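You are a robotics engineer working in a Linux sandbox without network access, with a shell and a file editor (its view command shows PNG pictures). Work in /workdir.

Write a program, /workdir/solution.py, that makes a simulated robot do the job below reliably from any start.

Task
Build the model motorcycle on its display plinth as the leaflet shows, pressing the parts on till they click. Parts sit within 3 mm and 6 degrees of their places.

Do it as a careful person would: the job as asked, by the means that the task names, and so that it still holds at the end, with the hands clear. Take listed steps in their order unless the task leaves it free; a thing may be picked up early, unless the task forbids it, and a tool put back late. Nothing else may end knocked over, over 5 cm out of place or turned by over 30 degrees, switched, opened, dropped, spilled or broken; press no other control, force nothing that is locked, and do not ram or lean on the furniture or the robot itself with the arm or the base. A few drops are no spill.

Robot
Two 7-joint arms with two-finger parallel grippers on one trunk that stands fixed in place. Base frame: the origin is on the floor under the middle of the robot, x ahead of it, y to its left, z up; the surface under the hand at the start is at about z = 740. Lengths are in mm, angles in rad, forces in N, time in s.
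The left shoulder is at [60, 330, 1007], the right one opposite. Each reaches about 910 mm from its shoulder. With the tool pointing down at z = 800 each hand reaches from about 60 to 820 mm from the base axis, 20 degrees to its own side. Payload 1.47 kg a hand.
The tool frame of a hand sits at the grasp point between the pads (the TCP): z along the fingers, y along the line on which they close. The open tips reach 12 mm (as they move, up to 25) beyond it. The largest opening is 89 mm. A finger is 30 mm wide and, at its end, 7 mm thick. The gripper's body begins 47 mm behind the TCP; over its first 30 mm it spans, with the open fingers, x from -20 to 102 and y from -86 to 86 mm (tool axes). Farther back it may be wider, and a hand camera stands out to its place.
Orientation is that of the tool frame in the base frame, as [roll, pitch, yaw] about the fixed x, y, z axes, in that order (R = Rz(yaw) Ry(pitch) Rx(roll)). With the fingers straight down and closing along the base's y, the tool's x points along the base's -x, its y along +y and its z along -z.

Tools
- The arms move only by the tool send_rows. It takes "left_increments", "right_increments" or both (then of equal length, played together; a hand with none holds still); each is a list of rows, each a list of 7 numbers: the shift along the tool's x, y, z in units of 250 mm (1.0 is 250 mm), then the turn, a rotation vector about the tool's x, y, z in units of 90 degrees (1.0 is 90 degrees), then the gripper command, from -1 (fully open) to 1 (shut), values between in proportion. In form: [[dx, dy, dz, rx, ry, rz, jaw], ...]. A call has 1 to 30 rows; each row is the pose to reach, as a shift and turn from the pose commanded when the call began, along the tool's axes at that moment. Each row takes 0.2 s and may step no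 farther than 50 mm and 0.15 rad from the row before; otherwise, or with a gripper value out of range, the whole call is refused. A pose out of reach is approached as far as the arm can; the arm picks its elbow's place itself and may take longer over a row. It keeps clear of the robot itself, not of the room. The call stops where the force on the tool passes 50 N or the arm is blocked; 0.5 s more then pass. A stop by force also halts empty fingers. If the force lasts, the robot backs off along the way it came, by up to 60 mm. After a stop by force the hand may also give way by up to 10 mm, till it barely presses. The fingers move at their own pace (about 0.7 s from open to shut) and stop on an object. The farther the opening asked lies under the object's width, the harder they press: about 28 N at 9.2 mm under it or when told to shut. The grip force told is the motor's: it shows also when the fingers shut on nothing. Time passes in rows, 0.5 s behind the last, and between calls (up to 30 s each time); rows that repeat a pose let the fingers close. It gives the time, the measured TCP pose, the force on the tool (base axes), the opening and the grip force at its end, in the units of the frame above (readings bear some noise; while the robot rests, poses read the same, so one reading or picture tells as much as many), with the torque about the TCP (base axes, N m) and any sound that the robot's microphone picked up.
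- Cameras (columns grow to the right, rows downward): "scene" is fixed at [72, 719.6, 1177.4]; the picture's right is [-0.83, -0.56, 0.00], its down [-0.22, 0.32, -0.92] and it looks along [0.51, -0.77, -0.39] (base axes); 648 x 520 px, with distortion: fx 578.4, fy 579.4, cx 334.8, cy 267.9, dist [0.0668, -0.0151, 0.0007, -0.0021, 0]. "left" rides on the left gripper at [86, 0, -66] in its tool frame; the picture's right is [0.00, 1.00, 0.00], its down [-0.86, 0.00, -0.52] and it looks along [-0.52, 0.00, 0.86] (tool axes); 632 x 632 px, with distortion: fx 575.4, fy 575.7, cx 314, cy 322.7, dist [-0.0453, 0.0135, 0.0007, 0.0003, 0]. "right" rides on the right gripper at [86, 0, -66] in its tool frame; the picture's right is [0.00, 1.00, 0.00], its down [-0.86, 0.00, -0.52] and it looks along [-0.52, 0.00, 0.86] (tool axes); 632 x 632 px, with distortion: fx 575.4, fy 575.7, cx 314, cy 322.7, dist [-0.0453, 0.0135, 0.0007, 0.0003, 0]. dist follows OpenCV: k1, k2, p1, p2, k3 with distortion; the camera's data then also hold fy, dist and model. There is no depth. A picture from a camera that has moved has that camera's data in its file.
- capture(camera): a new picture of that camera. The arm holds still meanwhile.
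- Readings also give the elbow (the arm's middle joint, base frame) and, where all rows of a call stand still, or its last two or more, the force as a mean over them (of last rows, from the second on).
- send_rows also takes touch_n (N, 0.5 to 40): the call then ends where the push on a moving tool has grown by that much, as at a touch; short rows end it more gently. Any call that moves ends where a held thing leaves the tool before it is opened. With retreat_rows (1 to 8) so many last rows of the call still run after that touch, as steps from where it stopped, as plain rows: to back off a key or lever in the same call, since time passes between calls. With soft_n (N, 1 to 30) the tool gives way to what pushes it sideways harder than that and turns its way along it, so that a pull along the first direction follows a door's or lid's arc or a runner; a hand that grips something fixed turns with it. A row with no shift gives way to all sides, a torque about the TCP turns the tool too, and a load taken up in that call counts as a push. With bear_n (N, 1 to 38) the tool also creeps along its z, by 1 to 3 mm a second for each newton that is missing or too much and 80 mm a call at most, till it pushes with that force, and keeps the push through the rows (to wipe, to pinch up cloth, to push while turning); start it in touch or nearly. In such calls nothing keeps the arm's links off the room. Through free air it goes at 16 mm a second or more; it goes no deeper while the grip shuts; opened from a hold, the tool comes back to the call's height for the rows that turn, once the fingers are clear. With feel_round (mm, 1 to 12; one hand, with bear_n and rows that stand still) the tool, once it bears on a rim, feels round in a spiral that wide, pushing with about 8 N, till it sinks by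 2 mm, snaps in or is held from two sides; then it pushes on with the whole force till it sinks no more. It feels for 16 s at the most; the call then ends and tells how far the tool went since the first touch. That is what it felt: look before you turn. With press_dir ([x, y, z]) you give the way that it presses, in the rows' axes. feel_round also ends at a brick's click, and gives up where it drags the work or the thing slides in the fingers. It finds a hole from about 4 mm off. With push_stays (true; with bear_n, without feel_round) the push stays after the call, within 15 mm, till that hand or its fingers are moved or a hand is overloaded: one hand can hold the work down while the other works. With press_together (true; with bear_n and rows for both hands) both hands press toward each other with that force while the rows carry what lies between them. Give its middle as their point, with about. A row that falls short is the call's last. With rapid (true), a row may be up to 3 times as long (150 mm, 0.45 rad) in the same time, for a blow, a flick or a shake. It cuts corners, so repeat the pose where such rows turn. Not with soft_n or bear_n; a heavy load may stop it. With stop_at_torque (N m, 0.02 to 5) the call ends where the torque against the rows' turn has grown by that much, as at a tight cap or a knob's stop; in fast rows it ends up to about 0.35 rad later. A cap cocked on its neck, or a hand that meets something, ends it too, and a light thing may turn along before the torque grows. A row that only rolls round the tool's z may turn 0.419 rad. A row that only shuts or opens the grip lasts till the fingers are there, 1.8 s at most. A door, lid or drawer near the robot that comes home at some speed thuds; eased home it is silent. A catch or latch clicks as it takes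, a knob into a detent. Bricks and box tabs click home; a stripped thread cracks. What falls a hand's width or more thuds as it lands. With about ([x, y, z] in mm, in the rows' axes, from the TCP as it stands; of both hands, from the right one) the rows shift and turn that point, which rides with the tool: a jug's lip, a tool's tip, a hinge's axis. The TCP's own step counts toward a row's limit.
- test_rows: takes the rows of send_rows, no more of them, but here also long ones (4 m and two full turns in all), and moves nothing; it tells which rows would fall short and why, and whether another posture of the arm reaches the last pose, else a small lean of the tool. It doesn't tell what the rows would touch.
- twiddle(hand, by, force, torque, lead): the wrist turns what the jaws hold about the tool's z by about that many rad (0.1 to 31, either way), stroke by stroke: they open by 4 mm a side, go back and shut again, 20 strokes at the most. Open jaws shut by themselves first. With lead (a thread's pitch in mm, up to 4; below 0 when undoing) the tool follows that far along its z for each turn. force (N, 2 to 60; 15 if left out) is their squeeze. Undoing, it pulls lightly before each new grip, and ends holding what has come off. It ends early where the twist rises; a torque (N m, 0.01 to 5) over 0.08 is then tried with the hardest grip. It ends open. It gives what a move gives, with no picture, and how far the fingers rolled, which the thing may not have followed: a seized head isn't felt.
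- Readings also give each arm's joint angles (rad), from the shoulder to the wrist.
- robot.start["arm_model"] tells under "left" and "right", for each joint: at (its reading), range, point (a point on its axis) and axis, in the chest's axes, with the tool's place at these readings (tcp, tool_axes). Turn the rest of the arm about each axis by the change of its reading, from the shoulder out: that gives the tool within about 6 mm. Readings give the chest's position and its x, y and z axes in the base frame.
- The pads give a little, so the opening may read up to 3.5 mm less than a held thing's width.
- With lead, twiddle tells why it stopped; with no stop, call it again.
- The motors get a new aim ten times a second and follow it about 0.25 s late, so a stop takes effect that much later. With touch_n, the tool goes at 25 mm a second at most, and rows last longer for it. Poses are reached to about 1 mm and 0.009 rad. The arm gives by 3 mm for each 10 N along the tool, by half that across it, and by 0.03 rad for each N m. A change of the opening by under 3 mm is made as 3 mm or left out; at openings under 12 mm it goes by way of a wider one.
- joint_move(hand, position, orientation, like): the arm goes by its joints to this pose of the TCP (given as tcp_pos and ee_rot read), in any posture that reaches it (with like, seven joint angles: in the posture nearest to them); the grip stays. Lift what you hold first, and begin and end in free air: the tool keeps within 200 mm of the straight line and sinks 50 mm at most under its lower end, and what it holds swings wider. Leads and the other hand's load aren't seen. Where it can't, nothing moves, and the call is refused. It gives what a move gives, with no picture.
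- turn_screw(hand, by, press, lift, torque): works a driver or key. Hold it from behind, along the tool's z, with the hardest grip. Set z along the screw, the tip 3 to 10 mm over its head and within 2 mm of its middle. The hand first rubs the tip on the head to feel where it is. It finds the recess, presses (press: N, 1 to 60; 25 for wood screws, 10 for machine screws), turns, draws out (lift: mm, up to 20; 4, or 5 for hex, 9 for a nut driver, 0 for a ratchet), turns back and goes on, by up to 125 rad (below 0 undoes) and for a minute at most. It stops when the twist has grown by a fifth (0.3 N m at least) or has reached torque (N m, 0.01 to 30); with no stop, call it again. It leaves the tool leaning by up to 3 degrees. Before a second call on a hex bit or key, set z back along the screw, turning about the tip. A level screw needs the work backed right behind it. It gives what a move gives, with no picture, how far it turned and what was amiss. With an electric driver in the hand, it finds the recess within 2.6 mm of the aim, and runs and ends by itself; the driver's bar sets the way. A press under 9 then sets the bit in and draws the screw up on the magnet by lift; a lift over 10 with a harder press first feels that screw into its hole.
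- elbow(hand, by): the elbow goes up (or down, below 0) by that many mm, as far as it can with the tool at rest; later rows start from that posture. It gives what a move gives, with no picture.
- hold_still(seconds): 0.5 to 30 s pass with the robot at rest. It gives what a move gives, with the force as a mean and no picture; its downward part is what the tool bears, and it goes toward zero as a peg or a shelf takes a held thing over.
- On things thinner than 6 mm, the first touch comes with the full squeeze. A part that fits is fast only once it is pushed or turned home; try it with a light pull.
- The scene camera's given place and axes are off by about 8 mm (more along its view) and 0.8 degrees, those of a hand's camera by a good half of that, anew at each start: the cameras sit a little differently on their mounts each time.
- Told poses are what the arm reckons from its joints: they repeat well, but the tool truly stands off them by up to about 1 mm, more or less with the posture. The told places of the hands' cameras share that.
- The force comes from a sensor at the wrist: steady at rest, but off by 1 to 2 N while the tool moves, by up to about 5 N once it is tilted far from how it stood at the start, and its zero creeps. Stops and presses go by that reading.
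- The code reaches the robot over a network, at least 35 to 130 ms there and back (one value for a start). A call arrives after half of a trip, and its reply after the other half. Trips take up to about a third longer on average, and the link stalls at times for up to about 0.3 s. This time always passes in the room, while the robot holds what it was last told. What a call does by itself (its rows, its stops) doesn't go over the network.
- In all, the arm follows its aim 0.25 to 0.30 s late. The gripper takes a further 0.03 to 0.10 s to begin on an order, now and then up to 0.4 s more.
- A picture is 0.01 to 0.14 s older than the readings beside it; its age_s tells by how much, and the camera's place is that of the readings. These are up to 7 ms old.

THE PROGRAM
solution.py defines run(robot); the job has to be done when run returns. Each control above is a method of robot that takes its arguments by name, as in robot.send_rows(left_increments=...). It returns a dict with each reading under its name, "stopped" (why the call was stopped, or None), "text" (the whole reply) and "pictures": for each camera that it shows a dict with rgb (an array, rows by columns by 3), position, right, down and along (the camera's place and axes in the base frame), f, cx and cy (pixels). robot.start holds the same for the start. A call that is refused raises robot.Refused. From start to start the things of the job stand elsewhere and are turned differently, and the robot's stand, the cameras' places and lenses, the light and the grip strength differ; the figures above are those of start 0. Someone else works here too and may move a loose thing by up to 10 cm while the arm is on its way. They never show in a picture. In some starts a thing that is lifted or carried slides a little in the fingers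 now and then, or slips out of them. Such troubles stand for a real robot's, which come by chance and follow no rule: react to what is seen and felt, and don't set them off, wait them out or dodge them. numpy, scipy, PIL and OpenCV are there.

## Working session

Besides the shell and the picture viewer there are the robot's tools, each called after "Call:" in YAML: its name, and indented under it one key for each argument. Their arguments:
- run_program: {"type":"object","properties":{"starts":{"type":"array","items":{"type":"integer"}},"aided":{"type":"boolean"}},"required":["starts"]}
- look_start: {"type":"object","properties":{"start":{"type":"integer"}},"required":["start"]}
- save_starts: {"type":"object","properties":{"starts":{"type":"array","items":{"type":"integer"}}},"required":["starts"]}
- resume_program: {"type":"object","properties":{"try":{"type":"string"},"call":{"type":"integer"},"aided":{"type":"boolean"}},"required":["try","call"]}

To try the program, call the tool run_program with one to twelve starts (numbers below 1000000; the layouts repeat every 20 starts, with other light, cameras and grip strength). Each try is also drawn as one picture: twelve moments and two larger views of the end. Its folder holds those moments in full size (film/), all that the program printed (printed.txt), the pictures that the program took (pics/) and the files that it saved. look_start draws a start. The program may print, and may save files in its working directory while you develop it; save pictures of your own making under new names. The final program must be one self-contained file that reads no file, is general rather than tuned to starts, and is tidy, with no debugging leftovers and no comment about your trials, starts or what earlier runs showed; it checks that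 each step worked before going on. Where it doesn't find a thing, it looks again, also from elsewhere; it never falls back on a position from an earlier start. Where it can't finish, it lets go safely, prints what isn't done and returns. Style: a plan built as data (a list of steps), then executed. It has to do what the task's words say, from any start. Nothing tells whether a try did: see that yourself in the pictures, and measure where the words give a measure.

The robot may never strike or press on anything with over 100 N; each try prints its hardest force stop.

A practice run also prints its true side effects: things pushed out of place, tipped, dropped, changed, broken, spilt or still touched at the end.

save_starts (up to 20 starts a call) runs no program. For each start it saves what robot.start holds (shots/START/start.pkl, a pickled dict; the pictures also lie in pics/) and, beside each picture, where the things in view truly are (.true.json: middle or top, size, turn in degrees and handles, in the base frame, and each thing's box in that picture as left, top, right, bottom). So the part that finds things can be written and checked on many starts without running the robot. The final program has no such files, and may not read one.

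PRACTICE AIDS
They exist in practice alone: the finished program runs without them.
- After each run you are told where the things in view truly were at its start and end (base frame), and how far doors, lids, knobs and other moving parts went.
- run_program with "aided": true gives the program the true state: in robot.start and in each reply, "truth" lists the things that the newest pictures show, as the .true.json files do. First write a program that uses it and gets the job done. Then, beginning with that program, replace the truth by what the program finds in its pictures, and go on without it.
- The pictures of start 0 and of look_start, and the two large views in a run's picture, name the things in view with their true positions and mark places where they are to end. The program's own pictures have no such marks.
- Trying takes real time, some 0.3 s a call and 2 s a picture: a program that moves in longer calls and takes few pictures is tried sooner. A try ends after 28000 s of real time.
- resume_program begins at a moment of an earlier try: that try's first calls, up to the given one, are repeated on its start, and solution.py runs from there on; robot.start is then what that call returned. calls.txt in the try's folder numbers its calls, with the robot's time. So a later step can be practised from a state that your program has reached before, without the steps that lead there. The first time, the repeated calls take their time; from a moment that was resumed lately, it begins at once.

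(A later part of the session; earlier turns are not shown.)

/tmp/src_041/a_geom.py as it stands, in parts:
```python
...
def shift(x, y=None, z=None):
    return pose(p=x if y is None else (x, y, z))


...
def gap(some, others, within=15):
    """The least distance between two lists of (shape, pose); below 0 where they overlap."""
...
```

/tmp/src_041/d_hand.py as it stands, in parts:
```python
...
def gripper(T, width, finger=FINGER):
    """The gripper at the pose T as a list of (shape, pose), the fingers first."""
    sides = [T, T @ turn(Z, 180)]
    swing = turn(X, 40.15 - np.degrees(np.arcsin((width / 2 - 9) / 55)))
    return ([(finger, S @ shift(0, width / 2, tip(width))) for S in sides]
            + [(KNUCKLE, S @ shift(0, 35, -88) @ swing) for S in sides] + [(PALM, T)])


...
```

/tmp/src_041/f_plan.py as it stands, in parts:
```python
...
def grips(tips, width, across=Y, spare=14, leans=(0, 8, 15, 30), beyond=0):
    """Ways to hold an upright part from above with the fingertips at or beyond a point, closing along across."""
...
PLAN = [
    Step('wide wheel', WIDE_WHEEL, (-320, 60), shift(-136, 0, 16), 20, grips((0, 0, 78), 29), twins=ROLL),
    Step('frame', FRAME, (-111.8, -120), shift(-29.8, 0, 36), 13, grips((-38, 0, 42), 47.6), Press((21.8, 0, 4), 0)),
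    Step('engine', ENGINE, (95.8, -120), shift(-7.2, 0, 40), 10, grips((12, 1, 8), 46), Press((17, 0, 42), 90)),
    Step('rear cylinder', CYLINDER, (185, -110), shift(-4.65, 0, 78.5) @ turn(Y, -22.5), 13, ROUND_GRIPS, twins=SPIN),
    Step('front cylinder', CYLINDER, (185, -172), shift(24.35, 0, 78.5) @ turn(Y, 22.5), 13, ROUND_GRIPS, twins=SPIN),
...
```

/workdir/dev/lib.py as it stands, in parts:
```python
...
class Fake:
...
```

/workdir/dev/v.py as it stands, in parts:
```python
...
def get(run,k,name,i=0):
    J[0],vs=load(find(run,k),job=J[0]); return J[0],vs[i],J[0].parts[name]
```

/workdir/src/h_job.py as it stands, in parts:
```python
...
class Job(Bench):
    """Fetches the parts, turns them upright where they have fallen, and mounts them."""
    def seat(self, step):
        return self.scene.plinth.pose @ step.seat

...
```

```bash
cd /workdir && cat src/g_job.py && cat dev/t1.py && cat dev/build.py
```

```text
# ---------------------------------------------------------------- moving about and looking

BOARD_TOP = 746
LAID_DOUBT = (3, 3, 0.2, 0.003, 0.003, 0.05)
LOOSE_DOUBT = (6, 6, 6, 0.15, 0.15, 0.15)
PLINTH_DOUBT = (1.5, 1.5, 0.05, 0.0005, 0.0005, 0.005)
SEATED_DOUBT = (1.5, 1.5, 1, 0.02, 0.02, 0.02)


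class Bench:
    """The two hands over the board: how they get about, and how they find things."""

    def __init__(self, robot):
        self.link, self.scene = Link(robot), Scene()
        self.hands = self.left, self.right = Hand(self.link, 'left'), Hand(self.link, 'right')
        self.left.other, self.right.other = self.right, self.left
        self.parts = {step.name: Thing(step.name, step.solids, shift(*step.laid, 0), step.twins) for step in PLAN}
        self.scene.things += self.parts.values()

    # ------------------------------------------------------------ getting about

    def route(self, hand, goal):
        """A path that leads over everything to the goal, or above it; None if the arm can't go it."""
        start, other = hand.tool, hand.other.bodies(hand.other.tool)
        lowest = 20 if all(thing.known for thing in self.scene.things) else 115
        joints = hand.follow(line(start, goal), hand.read('joint angles'))
        extras = sorted((0, 360, -360), key=lambda extra: abs(extra + (0 if joints is None else hand.spin * np.degrees(joints[6]))))
        for clear, extra in product((30, 15) if hand.load else (15,), extras):
            direct = [start] + line(start, goal, 10, extra)
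            need = (self.scene.lifts(hand.bodies(np.eye(4)), direct, 14, lowest) + clear).clip(0)
            lift = (need - 6 * np.abs(np.subtract.outer(*[np.arange(len(need))] * 2))).max(1)
            raised = [shift(0, 0, h) @ T for h, T in zip(lift, direct)]
            path = line(start, raised[0]) if lift[0] > 1 else []
            for T, after in zip(raised[1:], raised[2:] + [None]):
                if after is None or len(line(path[-1] if path else start, after, 45)) > 1:
                    path.append(T)
            path += line(raised[-1], shift(0, 0, need[-1]) @ goal, 25)
            if all(gap(hand.bodies(T), other) > 10 for T in path) and hand.can_go(path):
                return path
        return None

    def travel(self, hand, goal):
        """Goes to the goal, or as far above it as things demand: straight, or by way of an easy posture."""
        easy = inv(hand.site) @ shift(400, hand.sign * 300, BOARD_TOP + 280) @ facing(-Z, X)
        for detour in (None, easy, pose(goal[:3, :3], easy[:3, 3]), 'by the joints'):
            if detour is not None: log('swing', hand.side, tw(goal), isinstance(detour, str))  #dev
            if isinstance(detour, str):
                hand.unwind(easy)
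            elif detour is not None:
                self.take_route(hand, detour)
            if self.take_route(hand, goal):
                return
        raise Trouble(f'the {hand.side} hand does not get to where it is needed')

    def take_route(self, hand, goal):
        path = self.route(hand, goal)
        if path and 'force' in (hand.send(path) or ''):
            raise Trouble(f'the {hand.side} hand met something on its way')
        return bool(path) and near(hand.tool, path[-1], 4, 4)

    def approach(self, hand, goal, back):
        """Goes from above to the goal, the last stretch along the tool and feeling its way."""
        if hand.go(goal @ shift(0, 0, -back), 18) or hand.go(goal, 5, touch_n=6) and apart(hand.tool, goal)[0] > 2.5:
            raise Trouble(f'the {hand.side} hand touched something too early')

    def withdraw(self, hand, back=55):
        """Draws the fingers back; a load goes straight up, lest it hook on the model."""
        hand.go(shift(0, 0, back) @ hand.tool if hand.load else hand.tool @ shift(0, 0, -back), 15)

    def park(self, hand):
        """Takes a hand out of the other's way, with its fingers down."""
        if hand.sign * hand.told[1, 3] < 400 or hand.tool[2, 3] < 230:
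            spot = apply(inv(hand.site), (360, hand.sign * 440, BOARD_TOP + 260))
            self.travel(hand, shift(spot) @ facing(-Z, hand.tool[:3, 0] + 0.5 * Y))

    def aim(self, hand, point, distance, yaw, lean):
        """The tool's pose, turned and leant from straight down, from which the camera looks at a point."""
        R = turn(Z, yaw) @ turn(Y, lean) @ DOWN
        return shift(point - apply(R @ hand.mount, (0, 0, distance))) @ R

    def face(self, hand, point, yaw, lean):
        """Brings the camera to look at a point about like this, as the arm's reach allows."""
        inward = unit((hand.shoulder - point) * [1, 1, 0])
        goals = [self.aim(hand, point + nearer * inward, 300, yaw + by, lean) for nearer in range(0, 200, 40) for by in (0, 30, -30)]
        self.travel(hand, next((goal for goal in goals if hand.reaches(goal, 15)), goals[-1]))

    # ------------------------------------------------------------ looking

    def look(self, hand, free, view=None):
        """Takes a picture, fits the free things to it and corrects the hand's idea of its own place."""
        view, things = view or hand.view(), self.scene.things
        self.scene.fit([view], {}, COARSE[1:])
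        self.scene.fit([view], free, COARSE[1:], only=[thing for thing in things if thing in free or thing.base in free])
        hand.site = view.told @ inv(camera(view) @ inv(hand.mount))
        return view

    def views_of(self, point, distance, count=3):
        """Pictures of a point from several sides."""
        hand = min(self.hands, key=lambda hand: np.linalg.norm(point - hand.shoulder) + 300 * bool(hand.load))
        self.park(hand.other)
        if not hand.load:
            hand.set_jaw(OPEN)
        views, yaw = [], np.degrees(np.arctan2(-hand.tool[1, 0], -hand.tool[0, 0]))
        for by, lean in ((0, 25), (0, -10), (80, 10), (-80, 10), (140, 0), (-140, 0), (70, 30), (-70, 30), (180, 25), (0, 40)):
            goals = [self.aim(hand, point, distance + farther, yaw + by, lean) for farther in range(0, 200, 20)]
            lifts = self.scene.lifts(hand.bodies(np.eye(4)), goals) + 15
            if len(views) < count and self.take_route(hand, goals[lifts.clip(0).argmin()]):
                views.append(hand.view())
        if views:
            self.scene.fit(views, {})
        return views

    def find_board(self, hand):
        """Finds the plinth, and by it the board: in the first picture, or else from other places."""
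        scene = self.scene
        for spot in (None, (380, 100), (380, -60), (460, 220), (300, 100)):
            if spot:
                hand.other.go(inv(hand.other.site) @ shift(340, -hand.sign * 440, BOARD_TOP + 330) @ DOWN)
                hand.go(inv(hand.site) @ shift(spot[0], hand.sign * spot[1], BOARD_TOP + 330) @ DOWN)
            view = hand.view(None if spot else self.link.robot.start['pictures'][hand.side])
            for thing in scene.things:
                thing.known = False
            starts = [shift(570, 0, BOARD_TOP) @ turn(Z, a) for a in range(-120, -59, 2)]
            hand.site = hand.mean_site = scene.search([view], scene.plinth.shape, starts, (200, 320, 0), 3)[0]
            for thing in scene.things:
                thing.known = True
            scene.fit([view], {}, COARSE, calibrate=True, only=scene.things[:2])
            log('board', hand.side, spot, tw(hand.site), scene.plinth.score, scene.plinth.seen, scene.board.score)  #dev
            if scene.plinth.score > MAYBE:
                return view
            hand.site, hand.mean_site, hand.mount = np.eye(4), np.eye(4), hand.told_mount
        raise Trouble('the plinth is not to be seen')

    def calibrate(self, hand, view):
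        """Looks at the hand's half of the board from several sides, to learn how the camera sits and what is where."""
        scene, views = self.scene, [view]
        centre, end = hand.shoulder[0].clip(-170, 170), -hand.sign * 330
        for x, yaw, lean in ((centre, 90, 30), (end, 90, 0), (centre, 180, 20), (end, 240, 25), (centre, 270, 0)):
            with suppress(Trouble):
                self.face(hand, np.array([x, -75, 20]), 90 + hand.sign * yaw, lean)
                views.append(hand.view())
                scene.fit(views, {}, COARSE[1:], calibrate=True, only=scene.things[:2])
        if len(views) < 4:
            raise Trouble(f'the {hand.side} hand cannot look the board over')
        scene.fit(views, {part: loose(part, (0.5, 0.5, 0.1, 0.001, 0.001, 0.01)) for part in self.parts.values()}, calibrate=True)
        log('cal', hand.side, tw(inv(hand.told_mount) @ hand.mount), tw(hand.site))  #dev
        return views

    def survey(self):
        first = [self.find_board(hand) for hand in self.hands]
        views = []
        for hand, view in reversed(list(zip(self.hands, first))):
            self.park(hand.other)
            views += self.calibrate(hand, view)
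        self.scene.fit(views, {}, FINE[-1:])
        log('survey', {p.name: round(float(p.score), 2) for p in self.parts.values() if p.score < 0.7}); save(self, 'cal', views)  #dev
        for part in self.parts.values():
            part.known = part.score > LIKELY

    def exposed(self):
        """The parts that no clipped part has built in yet."""
        return list(takewhile(lambda part: not part.fast, reversed(self.parts.values())))

    def notice_missing(self, parts):
        """Checks that the last picture showed those of the parts that it should have shown. Each alarm raises the bar for the next."""
        missing = [part for part in parts if part.seen > 40 and part.score < ABSENT - 0.15 * part.alarms and not part.hand]
        for part in missing:
            part.pose, part.base, part.known = part.place, None, False
            part.alarms += 1
        if missing:
            raise Trouble(f'the {missing[0].name} is no longer where it was')

    def best_fit(self, views, thing, starts, freedom, odds=lambda: 1):
        """Fits a thing from several starting poses and keeps the best, weighted by its odds (0 to 1); returns its merit."""
        best, only = (0, 0, 0, thing.pose), [other for other in self.scene.things if thing in (other, other.base)]
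        tries = [(T, COARSE) for T in starts]
        if thing.finned:
            tries += [(T @ shift(0, 0, k * FIN_PITCH / 2), FINE[1:]) for T in starts[:4] for k in range(-4, 5)]
        thing.known = True
        for thing.pose, levels in tries:
            self.scene.fit(views, {thing: freedom()}, levels, doubt=np.zeros(6), only=only)
            if thing.evidence > best[0] and (merit := thing.evidence * odds()) > best[0]:
                best = merit, thing.score, thing.seen, thing.pose
        merit, thing.score, thing.seen, thing.pose = best
        return merit

    def recognise(self, views, thing, spot, half, anyhow, former):
        """Puts a thing where it fits the pictures best, within half of the spot or about its former pose; returns its score."""
        scene, shape, thing.known = self.scene, thing.shape, False
        rise = scene.heights(half + shape.radius / 2)[tuple((spot[:2] / 4 + 200).astype(int))].clip(10, 190) / 2 if anyhow else 0
        starts = [shift(*(spot - apply(T, shape.middle))[:2], rise - 3 - apply(T, shape.vertices)[:, 2].min()) @ T
                  for T in thing.turns(anyhow) if thing is not scene.plinth or T[2, 2] > 0.999]
        cell = max(half / 40, 2, shape.radius / 12 if anyhow else min(4, shape.radius / 25))
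        found = scene.search(views, shape, starts, (half, half, max(rise, 3)), cell, 30 if anyhow else 12)
        maps = [scene.unexplained(view, 1) for view in views]
        self.best_fit(views, thing, found + [former], lambda: loose(thing, LOOSE_DOUBT),
                      lambda: scene.credible(thing, views, maps) * (1 if thing.pose[2, 2] > 0.99 else 0.93))
        log('recognise', thing.name, half, anyhow, len(starts), thing.score, thing.middle, thing.pose[2, :3])  #dev
        thing.known = thing.score > MAYBE
        return thing.score

    def locate(self, thing):
        """Looks for a thing that isn't where it was: first about there, then farther and farther away. A find is checked from near."""
        former, last = thing.pose, thing.middle * [1, 1, 0]
        spots = [last] + sorted(map(np.array, product(range(-480, 481, 240), (-180, 50), [0])), key=lambda spot: np.linalg.norm(spot - last))
        best = LIKELY, None
        for spot, ways in [(last, (False, True))] + [(spot, [anyhow]) for anyhow in (False, True) for spot in spots[1:]]:
            views = self.views_of(spot + 20 * Z, 340)
            save(self, 'locate ' + thing.name, views)  #dev
            for anyhow in ways:
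                if len(views) > 1 and self.recognise(views, thing, spot, 140, anyhow, former) > MAYBE:
                    find = thing.middle
                    close = self.views_of(find, 140 + 1.4 * thing.shape.radius) or views
                    save(self, 'close ' + thing.name, close)  #dev
                    for in_any_way in (False, True):
                        if self.recognise(close, thing, find, 14, in_any_way, former) > SURE:
                            shot(self, close[0], 'found ' + thing.name, [thing])  #dev
                            return
                        best = max(best, (thing.score, thing.pose), key=lambda entry: entry[0])
                thing.known = False
            if best[1] is not None and (best[0] > LIKELY + 0.1 or spot is spots[-1]):
                thing.pose, thing.known = best[1], True
                log('recognised at last', best[0])  #dev
                return
        raise Stuck(f'the {thing.name} is nowhere to be seen')

from v import *
job,v,p=get('041_start102',41,'exhaust'); hand=p.hand; step=STEP['exhaust']
things=[t for t in job.scene.things if t.base or t is job.scene.plinth]
for h in range(100,-1,-6):
    T=job.over_seat(hand,step,h); B=hand.bodies(T)
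    print(h,' '.join(f'{t.name[:7]}:{gap(B[-1:],[(t.shape,t.place)]):.1f}/{gap(B[:-1],[(t.shape,t.place)]):.1f}' for t in things))
import glob,sys
def source(): return ''.join(open(f).read() for f in sorted(glob.glob('/workdir/src/*.py')))
if __name__=='__main__':
    s=source()
    if 'final' in sys.argv: s=''.join(l for l in s.splitlines(True) if not l.rstrip().endswith('#dev')).replace('view = self.look(hand, {part: loose','self.look(hand, {part: loose').replace('view = self.look(hand, {plinth','self.look(hand, {plinth')
    else: s+=open('/workdir/dev/hooks.py').read()+''.join('\n'+open(f).read() for f in sys.argv[1:])
    open('/workdir/solution.py','w').write(s.rstrip()+'\n')
```

```bash
cd /workdir && sed -n 150,242p src/h_job.py; cat src/d_hand.py
```

```text
        if merit < (1.1 if part.finned else 1.25) * evidence:
            part.pose = held

    def free_spots(self, hand):
        """Poses of the tool, the best first, in which what it holds rests on the board, as nearly upright as it can."""
        part, bodies, spots = hand.load, hand.bodies(np.eye(4)), []

        def lowest(T, some):
            return min(apply(T @ U, shape.vertices)[:, 2].min() for shape, U in some)

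        rests = [R @ inv(pose(part.pose[:3, :3])) for R in sorted(part.shape.rests([np.eye(4)]), key=lambda R: -R[2, 2])]
        tilt = next((T for T in rests if slant(T) < 42 and lowest(T, bodies) > lowest(T, bodies[-1:]) - 2), DOWN)
        for T in sorted((turn(Z, yaw) @ tilt for yaw in range(0, 360, 45)), key=lambda T: apart(T, hand.tool)[1])[:5]:
            middle, low = apply(T @ part.pose, part.shape.middle), lowest(T, bodies)
            spots += [shift(x - middle[0], y - middle[1], -low) @ T for x in range(-360, 361, 24) for y in range(-170, 51, 22)]
        costs = sum(weight * self.scene.lifts(bodies, spots, margin).clip(0, 8) for weight, margin in ((400, 8), (60, 20), (25, 40)))
        return [spots[k] for k in np.argsort(costs + [sum(apart(T, hand.tool)) for T in spots])]

    def put_down(self, hand):
        """Puts what the hand holds back where the kit had it, or else on a free spot."""
        part, around = hand.load, self.scene.obstacles() + self.scene.floors
        homes = sorted((part.home @ twin @ inv(part.pose) for twin in part.twins), key=slant)
        spots = [T for T in homes if slant(T) < 42 and gap(hand.bodies(T), around) > -2] + self.free_spots(hand)
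        goal = next(filter(hand.reaches, spots), spots[0])
        log('put down', part.name, tw(goal), slant(goal))  #dev
        self.park(hand.other)
        self.travel(hand, goal)
        hand.go(shift(0, 0, -15) @ goal, 5, touch_n=3)
        self.release(hand).known = False

    def release(self, hand, spare=12):
        part = hand.let_go()
        hand.spread(hand.width + spare)
        self.withdraw(hand)
        return part

    # ------------------------------------------------------------ from hand to hand

    def hold_of(self, hand):
        return Grip(inv(hand.load.pose), hand.width, hand.width + 9, 0)

    def next_holds(self, step, giver):
        """Holds for the other hand: first those to mount the part with, then those that let the giver take it back to that end."""
        part, taker, held = giver.load, giver.other, self.hold_of(giver)
        final = {hand: self.holds(hand, step) for hand in self.hands}
        for twin, grip, same in sorted(final[taker], key=lambda hold: hold[2].cost + 20 * hold[2].tool[:3, 2] @ held.tool[:3, 2]):
            if side_by_side(held, same):
                yield twin, grip
        for grip in pinches(part.shape)[::3]:
            if side_by_side(held, grip) and clear_of(part.shape, grip) and any(side_by_side(grip, same) for _, _, same in final[giver]):
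                yield np.eye(4), grip

    def meeting(self, giver, grip):
        """A place for the giver's part at which the other hand can take it with this hold, or None."""
        part, holds = giver.load, {giver: self.hold_of(giver), giver.other: grip}
        left, right = (holds[hand].tool for hand in self.hands)
        frame = shift((left + right)[:3, 3] / 2) @ facing((left - right)[:3, 2], (left + right)[:3, 2])
        bodies = [(part.shape, np.eye(4))] + [body for hold in holds.values() for back in (0, 100)
                                              for body in gripper(hold.tool @ shift(0, 0, -back), hold.opening)]
        ahead = apply(giver.site, self.scene.board.middle)[0].clip(420, 520)
        for forward, sideways in ((20, 0), (50, 0), (-10, 0), (20, 25), (20, -25), (90, 0), (180, 0), (270, 0)):
            place = (inv(giver.site) @ shift(ahead, 0, BOARD_TOP + 150) @ turn(X, sideways) @ turn(Y, -forward)
                     @ facing(-Y, -Z) @ inv(frame))
            place = shift(0, 0, max(0, 35 + self.scene.lifts(bodies, [place])[0])) @ place
            if all(slant(place @ hold.tool) < 100 and hand.reaches(place @ hold.tool) for hand, hold in holds.items()):
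                return place
        return None

    def hand_over(self, step, giver):
        part, taker = giver.load, giver.other
        self.look_at_load(giver, {})
        plans = ((twin, grip, self.meeting(giver, grip._replace(tool=twin @ grip.tool))) for twin, grip in self.next_holds(step, giver))
        twin, grip, place = next((plan for plan in plans if plan[2] is not None), (None,) * 3)
        if place is None:
            giver.setbacks = PATIENCE
            raise Trouble(f'the other hand cannot take the {part.name}')
        part.pose, place = part.pose @ twin, place @ twin
        log('handover', giver.side, 'cost', grip.cost, grip.width, tw(place @ grip.tool), tw(place @ inv(part.pose)))  #dev
        taker.set_jaw(grip.opening + 10)
        self.park(taker)
        self.travel(giver, place @ inv(part.pose))
        self.travel(taker, shift(taker.site[1, :3] * taker.sign * 60) @ part.place @ grip.tool @ shift(0, 0, -170))
        for back in (110, 55):
            taker.go(part.place @ grip.tool @ shift(0, 0, -back), 25)
            before = part.pose
            view = self.look(taker, {part: loose(part, OFFERED_DOUBT)})
            if part.score < SURE:
                self.find_slide(view, part, before)
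                self.look(taker, {part: loose(part, OFFERED_DOUBT)}, view)
            log('offered', tw(inv(before) @ part.pose), part.score); shot(self, view, part.name + ' offered')  #dev
        if part.score < LIKELY or gap(gripper(part.place @ grip.tool, grip.opening), gripper(giver.tool, giver.width)) < 0:
            raise Trouble(f'the {part.name} is not offered as it should be')
        taker.set_jaw(grip.opening)
# ---------------------------------------------------------------- the hands

OPEN = 88.9
FINGER = (slab('hand', -15.3, 15.3, 3.6, -39, 0) + box('hand', -8, 8, 3, 10, -43, -6.5)
          + box('hand', -14.5, 14.5, -1.6, 15.5, -51, -36) + tube('hand', 8, (-12, 22.4, -58), (12, 22.4, -58)))
FINGER, FINGER_SHADOW = (Shape(moved([(paint, p + margin * np.sign(p - p.mean(0))) for paint, p in FINGER], shift(0, 3.6, 0)))
                         for margin in (0, 0.8))
KNUCKLE = Shape(hull('hand', [(x, y, z) for x in (-7, 7) for y, z in ((0, -6), (54, 19), (41, 45), (0, 6))]))
PALM = Shape(hull('hand', [(a * x, b * 52, z) for x, z in ((22, -47), (33, -150)) for a in (1, -1) for b in (1, -1)])
             + slab('hand', -49, -28, 15, -117, -84) + tube('hand', 46, (0, 0, -150), (0, 0, -290))
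             + prism('hand', -16, 16, (61, -84), (88, -62), (102, -84), (75, -103)) + tube('hand', 6, (30, 0, -120), (70, 0, -92)))


def tip(width):
    """How far the fingertips reach beyond the TCP at this opening."""
    return np.sqrt(55 ** 2 - (width / 2 - 9) ** 2) - 30


def gripper(T, width, finger=FINGER):
    """The gripper at the pose T as a list of (shape, pose), the fingers first."""
    sides = [T, T @ turn(Z, 180)]
    swing = turn(X, 40.15 - np.degrees(np.arcsin((width / 2 - 9) / 55)))
    return ([(finger, S @ shift(0, width / 2, tip(width))) for S in sides]
            + [(KNUCKLE, S @ shift(0, 35, -88) @ swing) for S in sides] + [(PALM, T)])


class Trouble(Exception):
    """Something didn't go as it should."""


class Stuck(Exception):
    """The job can't go on."""


class Link:
    """The robot, with its latest readings and the sounds of the clips so far."""

    def __init__(self, robot):
        self.robot, self.reply, self.sounds = robot, robot.start, []

    def ask(self, name, **arguments):
        try:
            reply = getattr(self.robot, name)(**arguments)
        except self.robot.Refused as refusal:
            raise Trouble(f'{name} was refused: {refusal}') from refusal
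        self.sounds += re.findall('snap|pop', str(reply.get('heard')))
        return reply

    def call(self, name, **arguments):
        """Moves the robot; returns why it was stopped, if it was."""
        self.reply = self.ask(name, **arguments)
        return self.reply['stopped']


class Hand:
    """One arm. Its poses are those of the TCP in the board's frame."""

    def __init__(self, link, side):
        self.link, self.side, self.sign = link, side, 1 if side == 'left' else -1
        self.other = None
        self.jaw, self.load, self.load_width, self.setbacks = -1.0, None, 0, 0
        self.site = self.mean_site = np.eye(4)      # the board in the base frame: as seen last, and on the whole
        start = link.robot.start
        self.told_mount = self.mount = inv(self.told) @ View(start['pictures'][side]).told     # the camera on the tool
        model = start['arm_model'][side]
        chest = pose(np.transpose(start['chest axes']), start['chest position'])
        self.pivots, self.axes = apply(chest, model['point']), unit(model['axis']) @ chest[:3, :3].T
        self.rest, self.limits = np.array(model['at']), np.array([*model['range'][:6], (-99, 99)])
        self.rest_tool = chest @ pose(Rotation.from_matrix(np.transpose(model['tool_axes'])).as_matrix(), model['tcp'])
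        self.spin = np.sign(self.axes[6] @ self.rest_tool[:3, 2])

    def read(self, name):
        return np.array(self.link.reply[f'{self.side}_{name}'])

    @property
    def told(self):
        return pose(Rotation.from_euler('xyz', self.read('ee_rot')).as_matrix(), self.read('tcp_pos'))

    @property
    def tool(self):
        return inv(self.site) @ self.told

    @property
    def width(self):
        return float(self.read('width'))

    @property
    def force(self):
        return self.read('wrist_force') @ self.site[:3, :3]

    @property
    def shoulder(self):
        return apply(inv(self.site), self.pivots[1])

    def bodies(self, T):
        """The gripper and what it holds, with the tool at T."""
        return gripper(T, self.width) + ([(self.load.shape, T @ self.load.pose)] if self.load else [])

    def view(self, picture=None):
        view = View(picture or self.link.ask('capture', camera=self.side)['pictures'][self.side])
        view.hand, view.width, view.told, view.error = self, self.width, view.told @ inv(self.told_mount), np.eye(4)
        view.other = inv(self.other.tool) @ self.tool, self.other.width
        return view

    def forward(self, joints):
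        """The tool's pose (base frame) at these joint angles, and its Jacobian."""
        R, p, pivots, axes = np.eye(3), np.zeros(3), np.zeros((7, 3)), np.zeros((7, 3))
        for k, step in enumerate(Rotation.from_rotvec(self.axes * (joints - self.rest)[:, None]).as_matrix()):
            pivots[k], axes[k] = R @ self.pivots[k] + p, R @ self.axes[k]
            R = R @ step
            p = pivots[k] - R @ self.pivots[k]
        T = pose(R, p) @ self.rest_tool
        return T, np.c_[np.cross(axes, T[:3, 3] - pivots) / 300, axes].T

    def follow(self, path, joints):
        """The joint angles at the end of a path, or None where it leaves the arm's reach. The last joint is taken to be endless."""
        for goal in path:
            goal = self.site @ goal
            for _ in range(12):
                T, J = self.forward(joints)
                miss = np.r_[(goal - T)[:3, 3] / 300, Rotation.from_matrix(goal[:3, :3] @ T[:3, :3].T).as_rotvec()]
                if np.abs(miss).max() < 0.005:
                    break
                ease = 1 - ((joints - self.limits.mean(1)) / np.ptp(self.limits, axis=1) * 2) ** 6 * 0.95
                step = ease * (J.T @ np.linalg.solve(J * ease @ J.T + 1e-3 * np.eye(6), miss))
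                joints = np.clip(joints + step, self.limits[:, 0] + 0.05, self.limits[:, 1] - 0.05)
            else:
                return None
        return joints

    def strain(self, T, spare=10):
        """How awkward it is for the wrist to be at T; inf unless the arm gets there and back with some to spare."""
        T = shift(spare * unit((T[:3, 3] - self.shoulder) * [1, 1, 0])) @ T
        beyond = [T, T @ shift(0, 0, -40 - 3 * spare), shift(0, 0, 45 + 5 * spare) @ T]
        joints = self.follow(line(inv(self.site) @ self.rest_tool, T, 60)[::2] + beyond, self.rest)
        roll = np.inf if joints is None else np.arccos(np.cos(joints[6]))
        return 100 * max(0, roll - 1.6) if roll < np.pi - 0.02 * spare else np.inf

    def reaches(self, T, spare=10):
        return self.strain(T, spare) < np.inf

    def can_go(self, path):
        """Asks the robot whether the arm would get along a path."""
        rows = self.rows(path[::-1 - len(path) // 30][::-1])
        with suppress(Trouble):
            return 'fall short' not in self.link.ask('test_rows', **rows)['text']
        return False

    def rows(self, path):
        back = inv(self.tool)
        rows = [[*map(float, to_twist(back @ T) / np.repeat([250, np.pi / 2], 3)), self.jaw] for T in path]
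        return {f'{self.side}_increments': rows}

    def send(self, path, **options):
        """Runs through the poses; returns why it was stopped, if it was."""
        for k in range(0, len(path), 19):
            lead = line(self.tool, path[k], 49)
            if len(lead) > 2:
                return 'the arm fell short'
            stopped = self.link.call('send_rows', **self.rows(lead + path[k + 1:k + 19]), **options)
            self.check_load()
            if stopped:
                return stopped
        return None

    def unwind(self, T):
        """Rises, and goes to T by the joints, into the plainest posture."""
        self.go(shift(0, 0, max(0, 330 - self.tool[2, 3])) @ self.tool)
        like = self.follow(line(inv(self.site) @ self.rest_tool, T), self.rest)
        like = self.rest if like is None else np.r_[like[:6], np.angle(np.exp(1j * like[6]))]
        T = self.site @ T
        self.link.call('joint_move', hand=self.side, position=T[:3, 3].tolist(), like=like.tolist(),
                       orientation=Rotation.from_matrix(T[:3, :3]).as_euler('xyz').tolist())
        self.check_load()

    def check_load(self):
        if self.load and self.width < max(self.load_width - 2.5, 1.2):
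            self.link.call('send_rows', **self.rows([self.tool] * 2))
            self.load_width = self.width
            if self.width < 1.2:
                part = self.let_go()
                part.known = False
                raise Trouble(f'the {part.name} slipped out of the fingers')

    def go(self, goal, step=40, **options):
        return self.send(line(self.tool, goal, step), **options)

    def set_jaw(self, width):
        self.jaw = float(np.clip(1 - 2 * width / OPEN, -1, 1))

    def spread(self, width):
        self.set_jaw(width)
        for _ in range(3):
            self.send([self.tool] * 2)
            if self.width > width - 3.5 if width else self.read('finger_force') > 15:
                return

    def take(self, part):
        part.pose, part.hand, part.base = inv(self.tool) @ part.place, self, None
        self.load, self.load_width, self.setbacks = part, self.width, 0

    def let_go(self):
        part, self.load = self.load, None
        if part.hand is self:
            part.pose, part.hand = part.place, None
        return part
```

```bash
cd /workdir/dev && cat v.py lib.py hooks.py ed.py ev.sh; python t1.py
```

```text
from lib import *
def find(run,k):
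    return glob.glob(f'/workdir/runs/{run}/s{int(k):03d}_*.pkl')[0]
def show(items,zoom=1,box=None,cols=2,raw=False):
    ims=[]; job=None
    for run,k,*which in items:
        job,views=load(find(run,k),job=job)
        for i,v in enumerate(views):
            if which and i not in which: continue
            im=overlay(job.scene,v,zoom,box); cv2.putText(im,f'{run[4:]} {os.path.basename(find(run,k))[1:-4]}',(4,14),0,0.45,(0,255,255),1); ims.append(im)
    vis.mosaic(ims,cols)
if __name__=='__main__':
    a=sys.argv[1:]; zoom=float(os.environ.get('Z',1)); box=eval(os.environ.get('B','None')); items=[]
    for x in a:
        if '_' in x: run=x
        else: items.append((run,*map(int,x.split(','))))
    show(items,zoom,box,int(os.environ.get('C',2)))
def crop(job,v,part,size=320,pad=1.15,lines=True):
    T=job.scene.in_view(v).get(part)
    if T is None: return None
    uv=v.project(apply(T,part.shape.vertices)); c=(uv.min(0)+uv.max(0))/2; r=np.ptp(uv,axis=0).max()/2*pad
    if not v.inside(c): return None
    box=(c[0]-r,c[1]-r,c[0]+r,c[1]+r)
    if lines: return overlay(job.scene,v,size/(2*r),box)
    th=job.scene.things; job.scene.things=[]; im=overlay(job.scene,v,size/(2*r),box); job.scene.things=th; return im
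def rect(job,v,part,o,u,w,ur,wr,k=10,g=0.6,tick=5):
    """rectified picture of the plane through o with axes u (right), w (up) in the part's frame"""
    T=job.scene.in_view(v)[part]; a=np.arange(ur[0],ur[1],1/k); b=np.arange(wr[1],wr[0],-1/k)
    P=np.asarray(o,float)+a[None,:,None]*np.asarray(u,float)+b[:,None,None]*np.asarray(w,float)
    im=cv2.remap(((v.rgb[...,::-1]/255.)**g*255).astype(np.uint8),v.project(apply(T,P)).astype(np.float32),None,cv2.INTER_CUBIC)
    for x in range(int(np.ceil(ur[0]/tick))*tick,int(ur[1]),tick):
        c=int((x-ur[0])*k); cv2.line(im,(c,0),(c,8),(0,0,255)); cv2.putText(im,str(x),(c-8,20),0,0.35,(0,0,255))
        for y in range(int(np.ceil(wr[0]/tick))*tick,int(wr[1]),tick): cv2.circle(im,(c,int((wr[1]-y)*k)),1,(0,0,255),-1)
    for y in range(int(np.ceil(wr[0]/tick))*tick,int(wr[1]),tick):
        c=int((wr[1]-y)*k); cv2.putText(im,str(y),(1,c+4),0,0.35,(0,0,255))
    return im
def row(ims):
    h=max(i.shape[0] for i in ims); return np.hstack([np.pad(i,((0,h-i.shape[0]),(0,4),(0,0))) for i in ims])
def sheet(*rows):
    rows=[row(r) for r in rows]; w=max(r.shape[1] for r in rows); cv2.imwrite('/tmp/a.png',np.vstack([np.pad(r,((0,4),(0,w-r.shape[1]),(0,0))) for r in rows]))
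J=[None]
def get(run,k,name,i=0):
    J[0],vs=load(find(run,k),job=J[0]); return J[0],vs[i],J[0].parts[name]
import sys,glob,time,pickle,os,json; sys.path.insert(0,'/workdir/dev')
for _f in sorted(glob.glob('/workdir/src/*.py'))+['/workdir/dev/hooks.py']: exec(compile(open(_f).read(),_f,'exec'))
import vis
DEV['out']=sys.stdout; DEV['quiet']=True
STEP={s.name:s for s in PLAN}
class Fake:
    Refused=KeyError
    def __init__(s,n): s.start=pickle.load(open(f'/workdir/shots/{n}/start.pkl','rb'))
def truth(n):
    T={}
    for f in glob.glob(f'/workdir/shots/{n}/pics/*.true.json'):
        d=json.load(open(f)); d=d if isinstance(d,list) else d.get('things',d)
        for t in d: T[t['name']]=t
    return T
def true_site(n):
    f=truth(n%20)['main frame']; return shift(*f['centre'][:2],746)@turn(Z,f['yaw'])@shift(111.8,123,0)

# ---- development hooks
import os, sys, time, pickle, resource, copy
np.set_printoptions(precision=2, suppress=True, linewidth=200)
DEV = dict(n=0, clock=0, shots=0, out=None, saves=0, quiet=False)
def tw(T): return np.round(to_twist(T) * [1, 1, 1, 57.296, 57.296, 57.296], 2)
def log(*a):
    if DEV['out'] is None: DEV['out'] = open('log.txt', 'w')
    a = [round(float(x), 2) if isinstance(x, (float, np.floating)) else x for x in a]
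    print(f"{DEV['n']} {DEV['clock']:.0f}s", *[str(x).replace('np.float64', '') for x in a], file=DEV['out'], flush=True)
def overlay(scene, view, zoom=1, box=None, g=0.6, hot=()):
    im = ((view.rgb[..., ::-1] / 255.) ** g * 255).astype(np.uint8)
    x0, y0, x1, y1 = box or (0, 0, *view.size)
    A = np.array([[zoom, 0, (0.5 - x0) * zoom - 0.5], [0, zoom, (0.5 - y0) * zoom - 0.5]])
    im = cv2.warpAffine(im, A, (int((x1 - x0) * zoom), int((y1 - y0) * zoom)), flags=cv2.INTER_CUBIC)
    shown = scene.in_view(view); covers = scene.covers(view, shown)
    for th, T in shown.items():
        uv = view.edges(th.shape, T, covers, max(1.5, 4 / zoom))[1]
        for u in uv @ A[:, :2].T + A[:, 2]: cv2.circle(im, (int(round(u[0])), int(round(u[1]))), 0 if zoom < 1.4 else 1, (0, 0, 255) if th.hand or th in hot else (0, 255, 0), -1)
    return im
class Spy:
    def __init__(s, robot): s.r = robot; s.start = robot.start; s.Refused = robot.Refused
    def __getattr__(s, k):
        f = getattr(s.r, k)
        def call(**kw):
            r = f(**kw); DEV['n'] += 1; DEV['clock'] = r.get('clock', DEV['clock'])
            if k == 'test_rows':
                if 'fall short' in r['text']: log('   short', list(kw)[0][:5], len(list(kw.values())[0]), r['text'].replace('\n', ' ')[:330])
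                return r
            odd = {a: (b[:230] if isinstance(b, str) else b) for a, b in r.items() if not a.startswith(('left_', 'right_', 'chest', 'stopped in', 'stops so far')) and a not in ('text', 'clock', 'pictures', 'truth', 'taken') and b is not None and 'joints allow' not in a}
            if 'changed by as much' in odd.get('stopped', ''): odd['stopped'] = 'touch'
            if odd and odd != {'stopped': 'touch'}: log('   call', k, {a: b for a, b in kw.items() if 'incr' not in a and a != 'press_dir'}, odd)
            return r
        return call
def snapshot(job, views=()):
    def keep(v):
        d = {k: x for k, x in v.__dict__.items() if k not in ('smooth', 'rgb', 'hand')}
        return dict(d, side=v.hand.side, jpg=cv2.imencode('.jpg', np.ascontiguousarray(v.rgb[..., ::-1]), [1, 97, cv2.IMWRITE_JPEG_SAMPLING_FACTOR, cv2.IMWRITE_JPEG_SAMPLING_FACTOR_444])[1])
    start = job.link.robot.start
    return dict(n=DEV['n'], hands=[dict({k: v for k, v in h.__dict__.items() if k not in ('link', 'other')}, load=h.load and h.load.name) for h in job.hands],
        plinth=job.scene.plinth.pose, views=[keep(v) for v in views], sounds=job.link.sounds,
        parts={k: {a: (b.side if a == 'hand' and b else bool(b) if a == 'base' else b) for a, b in p.__dict__.items() if a != 'shape'} for k, p in job.parts.items()},
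        start=dict(start, pictures={k: dict(p, rgb=np.zeros((8, 8, 3), np.uint8)) for k, p in start['pictures'].items()}),
        reply={k: v for k, v in job.link.reply.items() if k != 'pictures'})
def save(job, tag, views=()):
    if DEV['quiet']: return
    DEV['saves'] += 1; name = f"s{DEV['saves']:03d}_{tag.replace(' ', '_')}.pkl"; pickle.dump(snapshot(job, views), open(name, 'wb'))
    if len(views) != 1: log('== saved', name, 'cpu', round(time.process_time()), 'MB', resource.getrusage(0).ru_maxrss // 1024)
def shot(job, view, tag, hot=()): save(job, 'v ' + tag, [view])
class Offline:
    start = None; Refused = Exception
def load(path, robot=Offline, job=None):
    st = pickle.load(open(path, 'rb')); spy = Spy(robot); spy.start = st['start']; DEV['n'] = st['n']
    job = job or Job(spy); job.link.reply = st['reply']; job.link.sounds = st['sounds']; job.link.robot = spy
    for h, d in zip(job.hands, st['hands']): h.__dict__.update(d); h.load = job.parts.get(h.load)
    job.scene.plinth.pose = st['plinth']
    for k, d in st['parts'].items():
        p = job.parts[k]; p.__dict__.update(d); p.base = job.scene.plinth if p.base else None
        if p.hand: p.hand = job.hands[p.hand == 'right']
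    views = []
    for d in st['views']:
        v = View(dict(st['start']['pictures'][d['side']], rgb=cv2.imdecode(d['jpg'], 1)[..., ::-1])); v.__dict__.update(d); v.hand = job.hands[d['side'] == 'right']; views.append(v)
    return job, views
def ed(f,*pairs):
    p='/workdir/src/'+f+'.py' if '/' not in f else f; s=open(p).read()
    for a,b in zip(pairs[::2],pairs[1::2]):
        if isinstance(a,tuple):
            i=s.index(a[0]); j=s.index(a[1],i+1) if a[1] else len(s); s=s[:i]+b+s[j:]
        else:
            assert s.count(a)==1,(s.count(a),a); s=s.replace(a,b)
    open(p,'w').write(s)
#!/bin/bash
# notable events of runs
for d in "$@"; do echo "=== $d"; grep -a "TROUBLE\|swing\|handover\|recognise\|slid?\|pop\|offered\|call .*stopped\|thud\|NOTE\|put down\|END" $d/log.txt | grep -av "slid? [0-9.]* \(1\.0\|0\.9\)" | cut -c1-${W:-190} | head -${N:-30}; done
100 plinth:15.0/15.0 wide wh:15.0/15.0 frame:15.0/15.0 engine:15.0/15.0 rear cy:15.0/15.0 front c:15.0/15.0
94 plinth:15.0/15.0 wide wh:15.0/15.0 frame:15.0/15.0 engine:15.0/15.0 rear cy:15.0/15.0 front c:15.0/15.0
88 plinth:15.0/15.0 wide wh:15.0/15.0 frame:15.0/15.0 engine:15.0/15.0 rear cy:14.0/15.0 front c:15.0/15.0
82 plinth:15.0/15.0 wide wh:15.0/15.0 frame:15.0/15.0 engine:15.0/15.0 rear cy:12.1/15.0 front c:15.0/15.0
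76 plinth:15.0/15.0 wide wh:15.0/15.0 frame:10.0/15.0 engine:15.0/15.0 rear cy:10.6/15.0 front c:15.0/15.0
70 plinth:15.0/15.0 wide wh:15.0/15.0 frame:4.0/15.0 engine:15.0/15.0 rear cy:10.6/15.0 front c:15.0/15.0
64 plinth:15.0/15.0 wide wh:15.0/15.0 frame:1.1/15.0 engine:15.0/15.0 rear cy:10.6/15.0 front c:15.0/15.0
58 plinth:15.0/15.0 wide wh:15.0/15.0 frame:1.1/15.0 engine:15.0/15.0 rear cy:10.7/15.0 front c:15.0/15.0
52 plinth:15.0/15.0 wide wh:15.0/15.0 frame:1.6/15.0 engine:15.0/15.0 rear cy:10.7/15.0 front c:15.0/15.0
46 plinth:15.0/15.0 wide wh:15.0/15.0 frame:1.6/15.0 engine:12.8/15.0 rear cy:11.0/11.8 front c:15.0/15.0
40 plinth:15.0/15.0 wide wh:15.0/15.0 frame:1.6/11.5 engine:8.1/15.0 rear cy:11.2/12.0 front c:15.0/15.0
34 plinth:15.0/15.0 wide wh:10.5/15.0 frame:1.6/10.4 engine:5.3/15.0 rear cy:13.4/12.1 front c:15.0/15.0
28 plinth:15.0/15.0 wide wh:8.3/15.0 frame:1.6/11.1 engine:4.1/15.0 rear cy:13.8/12.2 front c:12.2/15.0
22 plinth:15.0/15.0 wide wh:8.1/15.0 frame:1.6/11.5 engine:4.1/15.0 rear cy:10.7/12.2 front c:8.8/15.0
16 plinth:15.0/15.0 wide wh:7.9/15.0 frame:1.6/11.5 engine:4.1/10.7 rear cy:6.4/12.1 front c:5.1/15.0
10 plinth:14.0/15.0 wide wh:7.9/15.0 frame:1.6/10.7 engine:4.1/6.4 rear cy:3.9/12.1 front c:3.6/15.0
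4 plinth:8.0/15.0 wide wh:8.1/15.0 frame:-2.0/8.8 engine:4.1/3.5 rear cy:3.9/12.7 front c:3.6/15.0
```

```bash
cd /workdir/dev && cat > t2.py <<'E'
from v import *
job=Job(Fake(1)); pl=job.scene.plinth
built=[(pl.shape,np.eye(4),'plinth')]
ways={}
for a in sys.argv[1:]:
    k,w=a.split('='); ways[k]=eval(w)
for step in PLAN:
    p=job.parts[step.name]; way=ways.get(step.name,step.way)
    if not ways or step.name in ways:
      out=[]
      for h in list(range(step.depth+2,40,4))+list(range(40,120,8)):
        T=step.seat@shift(np.multiply(way,h))
        g=[(gap([(p.shape,T)],[(s,U)]),n) for s,U,n in built]; m=min(g)
        g2=min(gap(gripper(T@step.grips[0].tool,step.grips[0].width),[(s,U)]) for s,U,n in built)
        if m[0]<8 or g2<8: out.append(f'{h}:{m[0]:.1f}{m[1][:3]}/{g2:.0f}')
      print(step.name,' '.join(out))
    built.append((p.shape,step.seat,step.name))
E
python t2.py; python t2.py 'exhaust=(0,-0.15,1)'; python t2.py 'exhaust=(0,-0.25,1)'; grep -n "EXHAUST" -A8 ../src/b_models.py | head -30; grep -n "def gap" -A32 ../src/a_geom.py; grep -n "def lifts" -B16 -A18 ../src/e_scene.py
```

```text
wide wheel 22:5.7pli/15 26:7.4pli/15
frame 15:1.4pli/9 19:4.5wid/10 23:4.6wid/11 27:4.5wid/12 31:4.5wid/15 35:4.5wid/15 39:4.5wid/15 40:4.5wid/15 48:4.5wid/15 56:4.8wid/15 64:7.3wid/15
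engine 12:2.4pli/15 16:6.4pli/15 24:6.3fra/15 28:5.0fra/15 32:5.0fra/15 36:5.0fra/15 40:5.0fra/15 48:5.0fra/15 56:5.0fra/15 64:5.0fra/15 72:6.0fra/15
rear cylinder 15:2.6eng/15 19:6.6eng/15
front cylinder 15:2.6eng/9 19:6.6eng/9
exhaust 8:1.6fra/5 12:1.6fra/8 16:1.6fra/11 20:1.6fra/11 24:1.6fra/11 28:1.6fra/11 32:1.6fra/10 36:1.6fra/10 40:1.6fra/11 48:1.6fra/11 56:1.1fra/15 64:1.1fra/15 72:6.0fra/15
backbone 8:2.0fra/15 12:6.0fra/15
fender 8:-1.1wid/5 12:0.2wid/6 16:1.5wid/10 20:3.0wid/13 24:4.4wid/15 28:5.1wid/15 32:5.1wid/15 36:5.1wid/15 40:5.1wid/15 48:6.7wid/15
saddle 8:2.0bac/15 12:6.0bac/15
tank 8:2.0bac/15 12:3.9bac/15 16:3.6bac/15 20:3.3bac/15 24:3.0bac/15 28:3.1bac/15 32:5.0bac/15 36:7.4bac/15
narrow wheel 22:5.6pli/15 26:7.4pli/15 56:8.0bac/15
fork 12:3.1nar/15 16:3.3nar/15 20:3.3nar/15 24:3.3nar/15 28:3.2nar/15 32:3.3nar/15 36:3.3nar/15 40:3.4nar/15 48:5.7nar/15 56:5.7nar/15 64:7.6nar/15
lamp 8:2.0for/8 12:6.0for/9
handlebar 8:2.0for/4 12:6.0for/8
right pannier 8:1.4fen/3 12:1.4fen/3 16:1.4fen/4 20:1.4fen/4 24:2.4fen/6 28:3.3fen/7 32:5.0fen/10 36:6.3fen/12 40:7.3fen/15
left pannier 8:1.3fen/3 12:1.3fen/3 16:1.3fen/4 20:1.3fen/4 24:2.4fen/6 28:3.3fen/7 32:5.0fen/10 36:6.3fen/12 40:7.0fen/15
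pillion pad 8:2.0fen/10 12:6.0fen/14
exhaust 8:2.0fra/6 12:3.2fra/8 16:3.8fra/12 20:4.4fra/12 24:5.0fra/12 28:5.6fra/12 32:6.1fra/11 36:6.7fra/11 40:7.3fra/15
exhaust 8:2.0fra/6 12:4.4fra/9 16:5.4fra/13 20:6.3fra/13 24:7.3fra/13
65:EXHAUST = (box('black', -23.6, 26, -4.05, 11.8, 0, 6.5, 1.5) + hole(-17.8, 7.7, 6.5, 2.1) + hole(20.2, 7.7, 6.5, 2.1)
66-           + tube('chrome', 4.65, (-97.3, -0.4, 11.9), (-7.7, -0.4, 11.9)) + tube('chrome', 4.65, (-85.75, -0.4, 21.4), (-7.8, -0.4, 21.4))
67-           + tube('chrome', 2.8, (-9, -0.4, 11.9), (80, -0.3, 12.5), (88.7, 0.2, 17.6), (93.8, 2.7, 45.9), (82.9, 16.9, 60.15))
68-           + tube('chrome', 2.8, (-9, -0.4, 21.4), (2.1, 0.2, 20.8), (8.1, -0.2, 24.65), (12.2, 2.3, 50.2), (18.2, 17.8, 62.4)))
69-BACKBONE = (slab('black', -79.85, -44, 9, 15.1, 18.7, 1.5) + slab('black', -79.85, -67, 9, 8, 15.1, 1.5)
70-            + peg('black', (-74.85, 0, 18.7), 2, 6) + peg('black', (-56.85, 0, 18.7), 2, 6)
71-            + tube('black', 2.7, (-43.8, 0, 17.6), (-30.9, 0, 33.5), (62, 0, 34.8))
72-            + slab('black', -22.85, 45.15, 7, 32, 38, 2) + peg('black', (-10.85, 0, 38), 2, 6) + peg('black', (35.15, 0, 38), 2, 6)
73-            + slab('black', 60.15, 74.15, 7, 30, 37, 1.5) + tube('black', 4.9, (75.2, 0, 39.6), (64.6, 0, 59.35))
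278:def gap(some, others, within=15):
279-    """The least distance between two lists of (shape, pose); below 0 where they overlap."""
280-    least = within
281-    for a, A in some:
282-        for b, B in others:
283-            if np.linalg.norm(apply(A, a.middle) - apply(B, b.middle)) < a.radius + b.radius + within:
284-                for body, points in ((a, apply(inv(A) @ B, b.cloud)), (b, apply(inv(B) @ A, a.cloud))):
285-                    points = points[((points > body.low - within) & (points < body.high + within)).all(1)]
286-                    if len(points):
287-                        least = min(least, body.clearance(points, within).min())
288-    return least
289-
290-
213-            covers = self.covers(view, self.in_view(view))
214-            _, pixels, normal, _ = view.edges(thing.shape, inv(camera(view)) @ thing.pose, covers)
215-            own += list(evidence[direction(normal), pixels[:, 1].astype(int), pixels[:, 0].astype(int)] != 0)
216-        return sum(own) > 20 + 0.25 * len(own)
217-
218-    def heights(self, margin):
219-        """A map of the highest thing within the margin, in cells of 4 mm, from -800 to 800 mm."""
220-        grid = np.zeros((400, 400), np.float32)
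221-        grid[:, 232:] = 90
222-        grid[95:305] = np.maximum(grid[95:305], np.clip((np.arange(400) * 4 - 800 - 130) * 336 / 180, 0, 330))
223-        for thing in self.things[1:]:
224-            if thing.known and not thing.hand:
225-                points = apply(thing.place, thing.shape.cloud)
226-                np.maximum.at(grid, tuple(np.clip(points[:, :2] / 4 + 200, 0, 399).astype(int).T), points[:, 2])
227-        return cv2.dilate(grid, cv2.getStructuringElement(cv2.MORPH_ELLIPSE, (2 * int(margin / 4) + 1,) * 2))
228-
229:    def lifts(self, bodies, poses, margin=14, lowest=0):
230-        """By how much the bodies, carried to each of the poses, have to be raised to just pass over everything."""
231-        cloud = np.vstack([apply(T, shape.cloud[::3]) for shape, T in bodies])
232-        points = np.array([apply(T, cloud) for T in poses])
233-        i, j = np.moveaxis(np.clip(points[..., :2] / 4 + 200, 0, 399).astype(int), -1, 0)
234-        return (self.heights(margin)[i, j].clip(lowest) - points[..., 2]).max(1)
235-
236-    def obstacles(self, but=None):
237-        things = [thing for thing in self.things[1:] if thing.shown and thing is not but and not thing.hand]
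238-        return [(thing.shape, thing.place) for thing in things] + [(self.leaflet, np.eye(4))]
239-
240-
```

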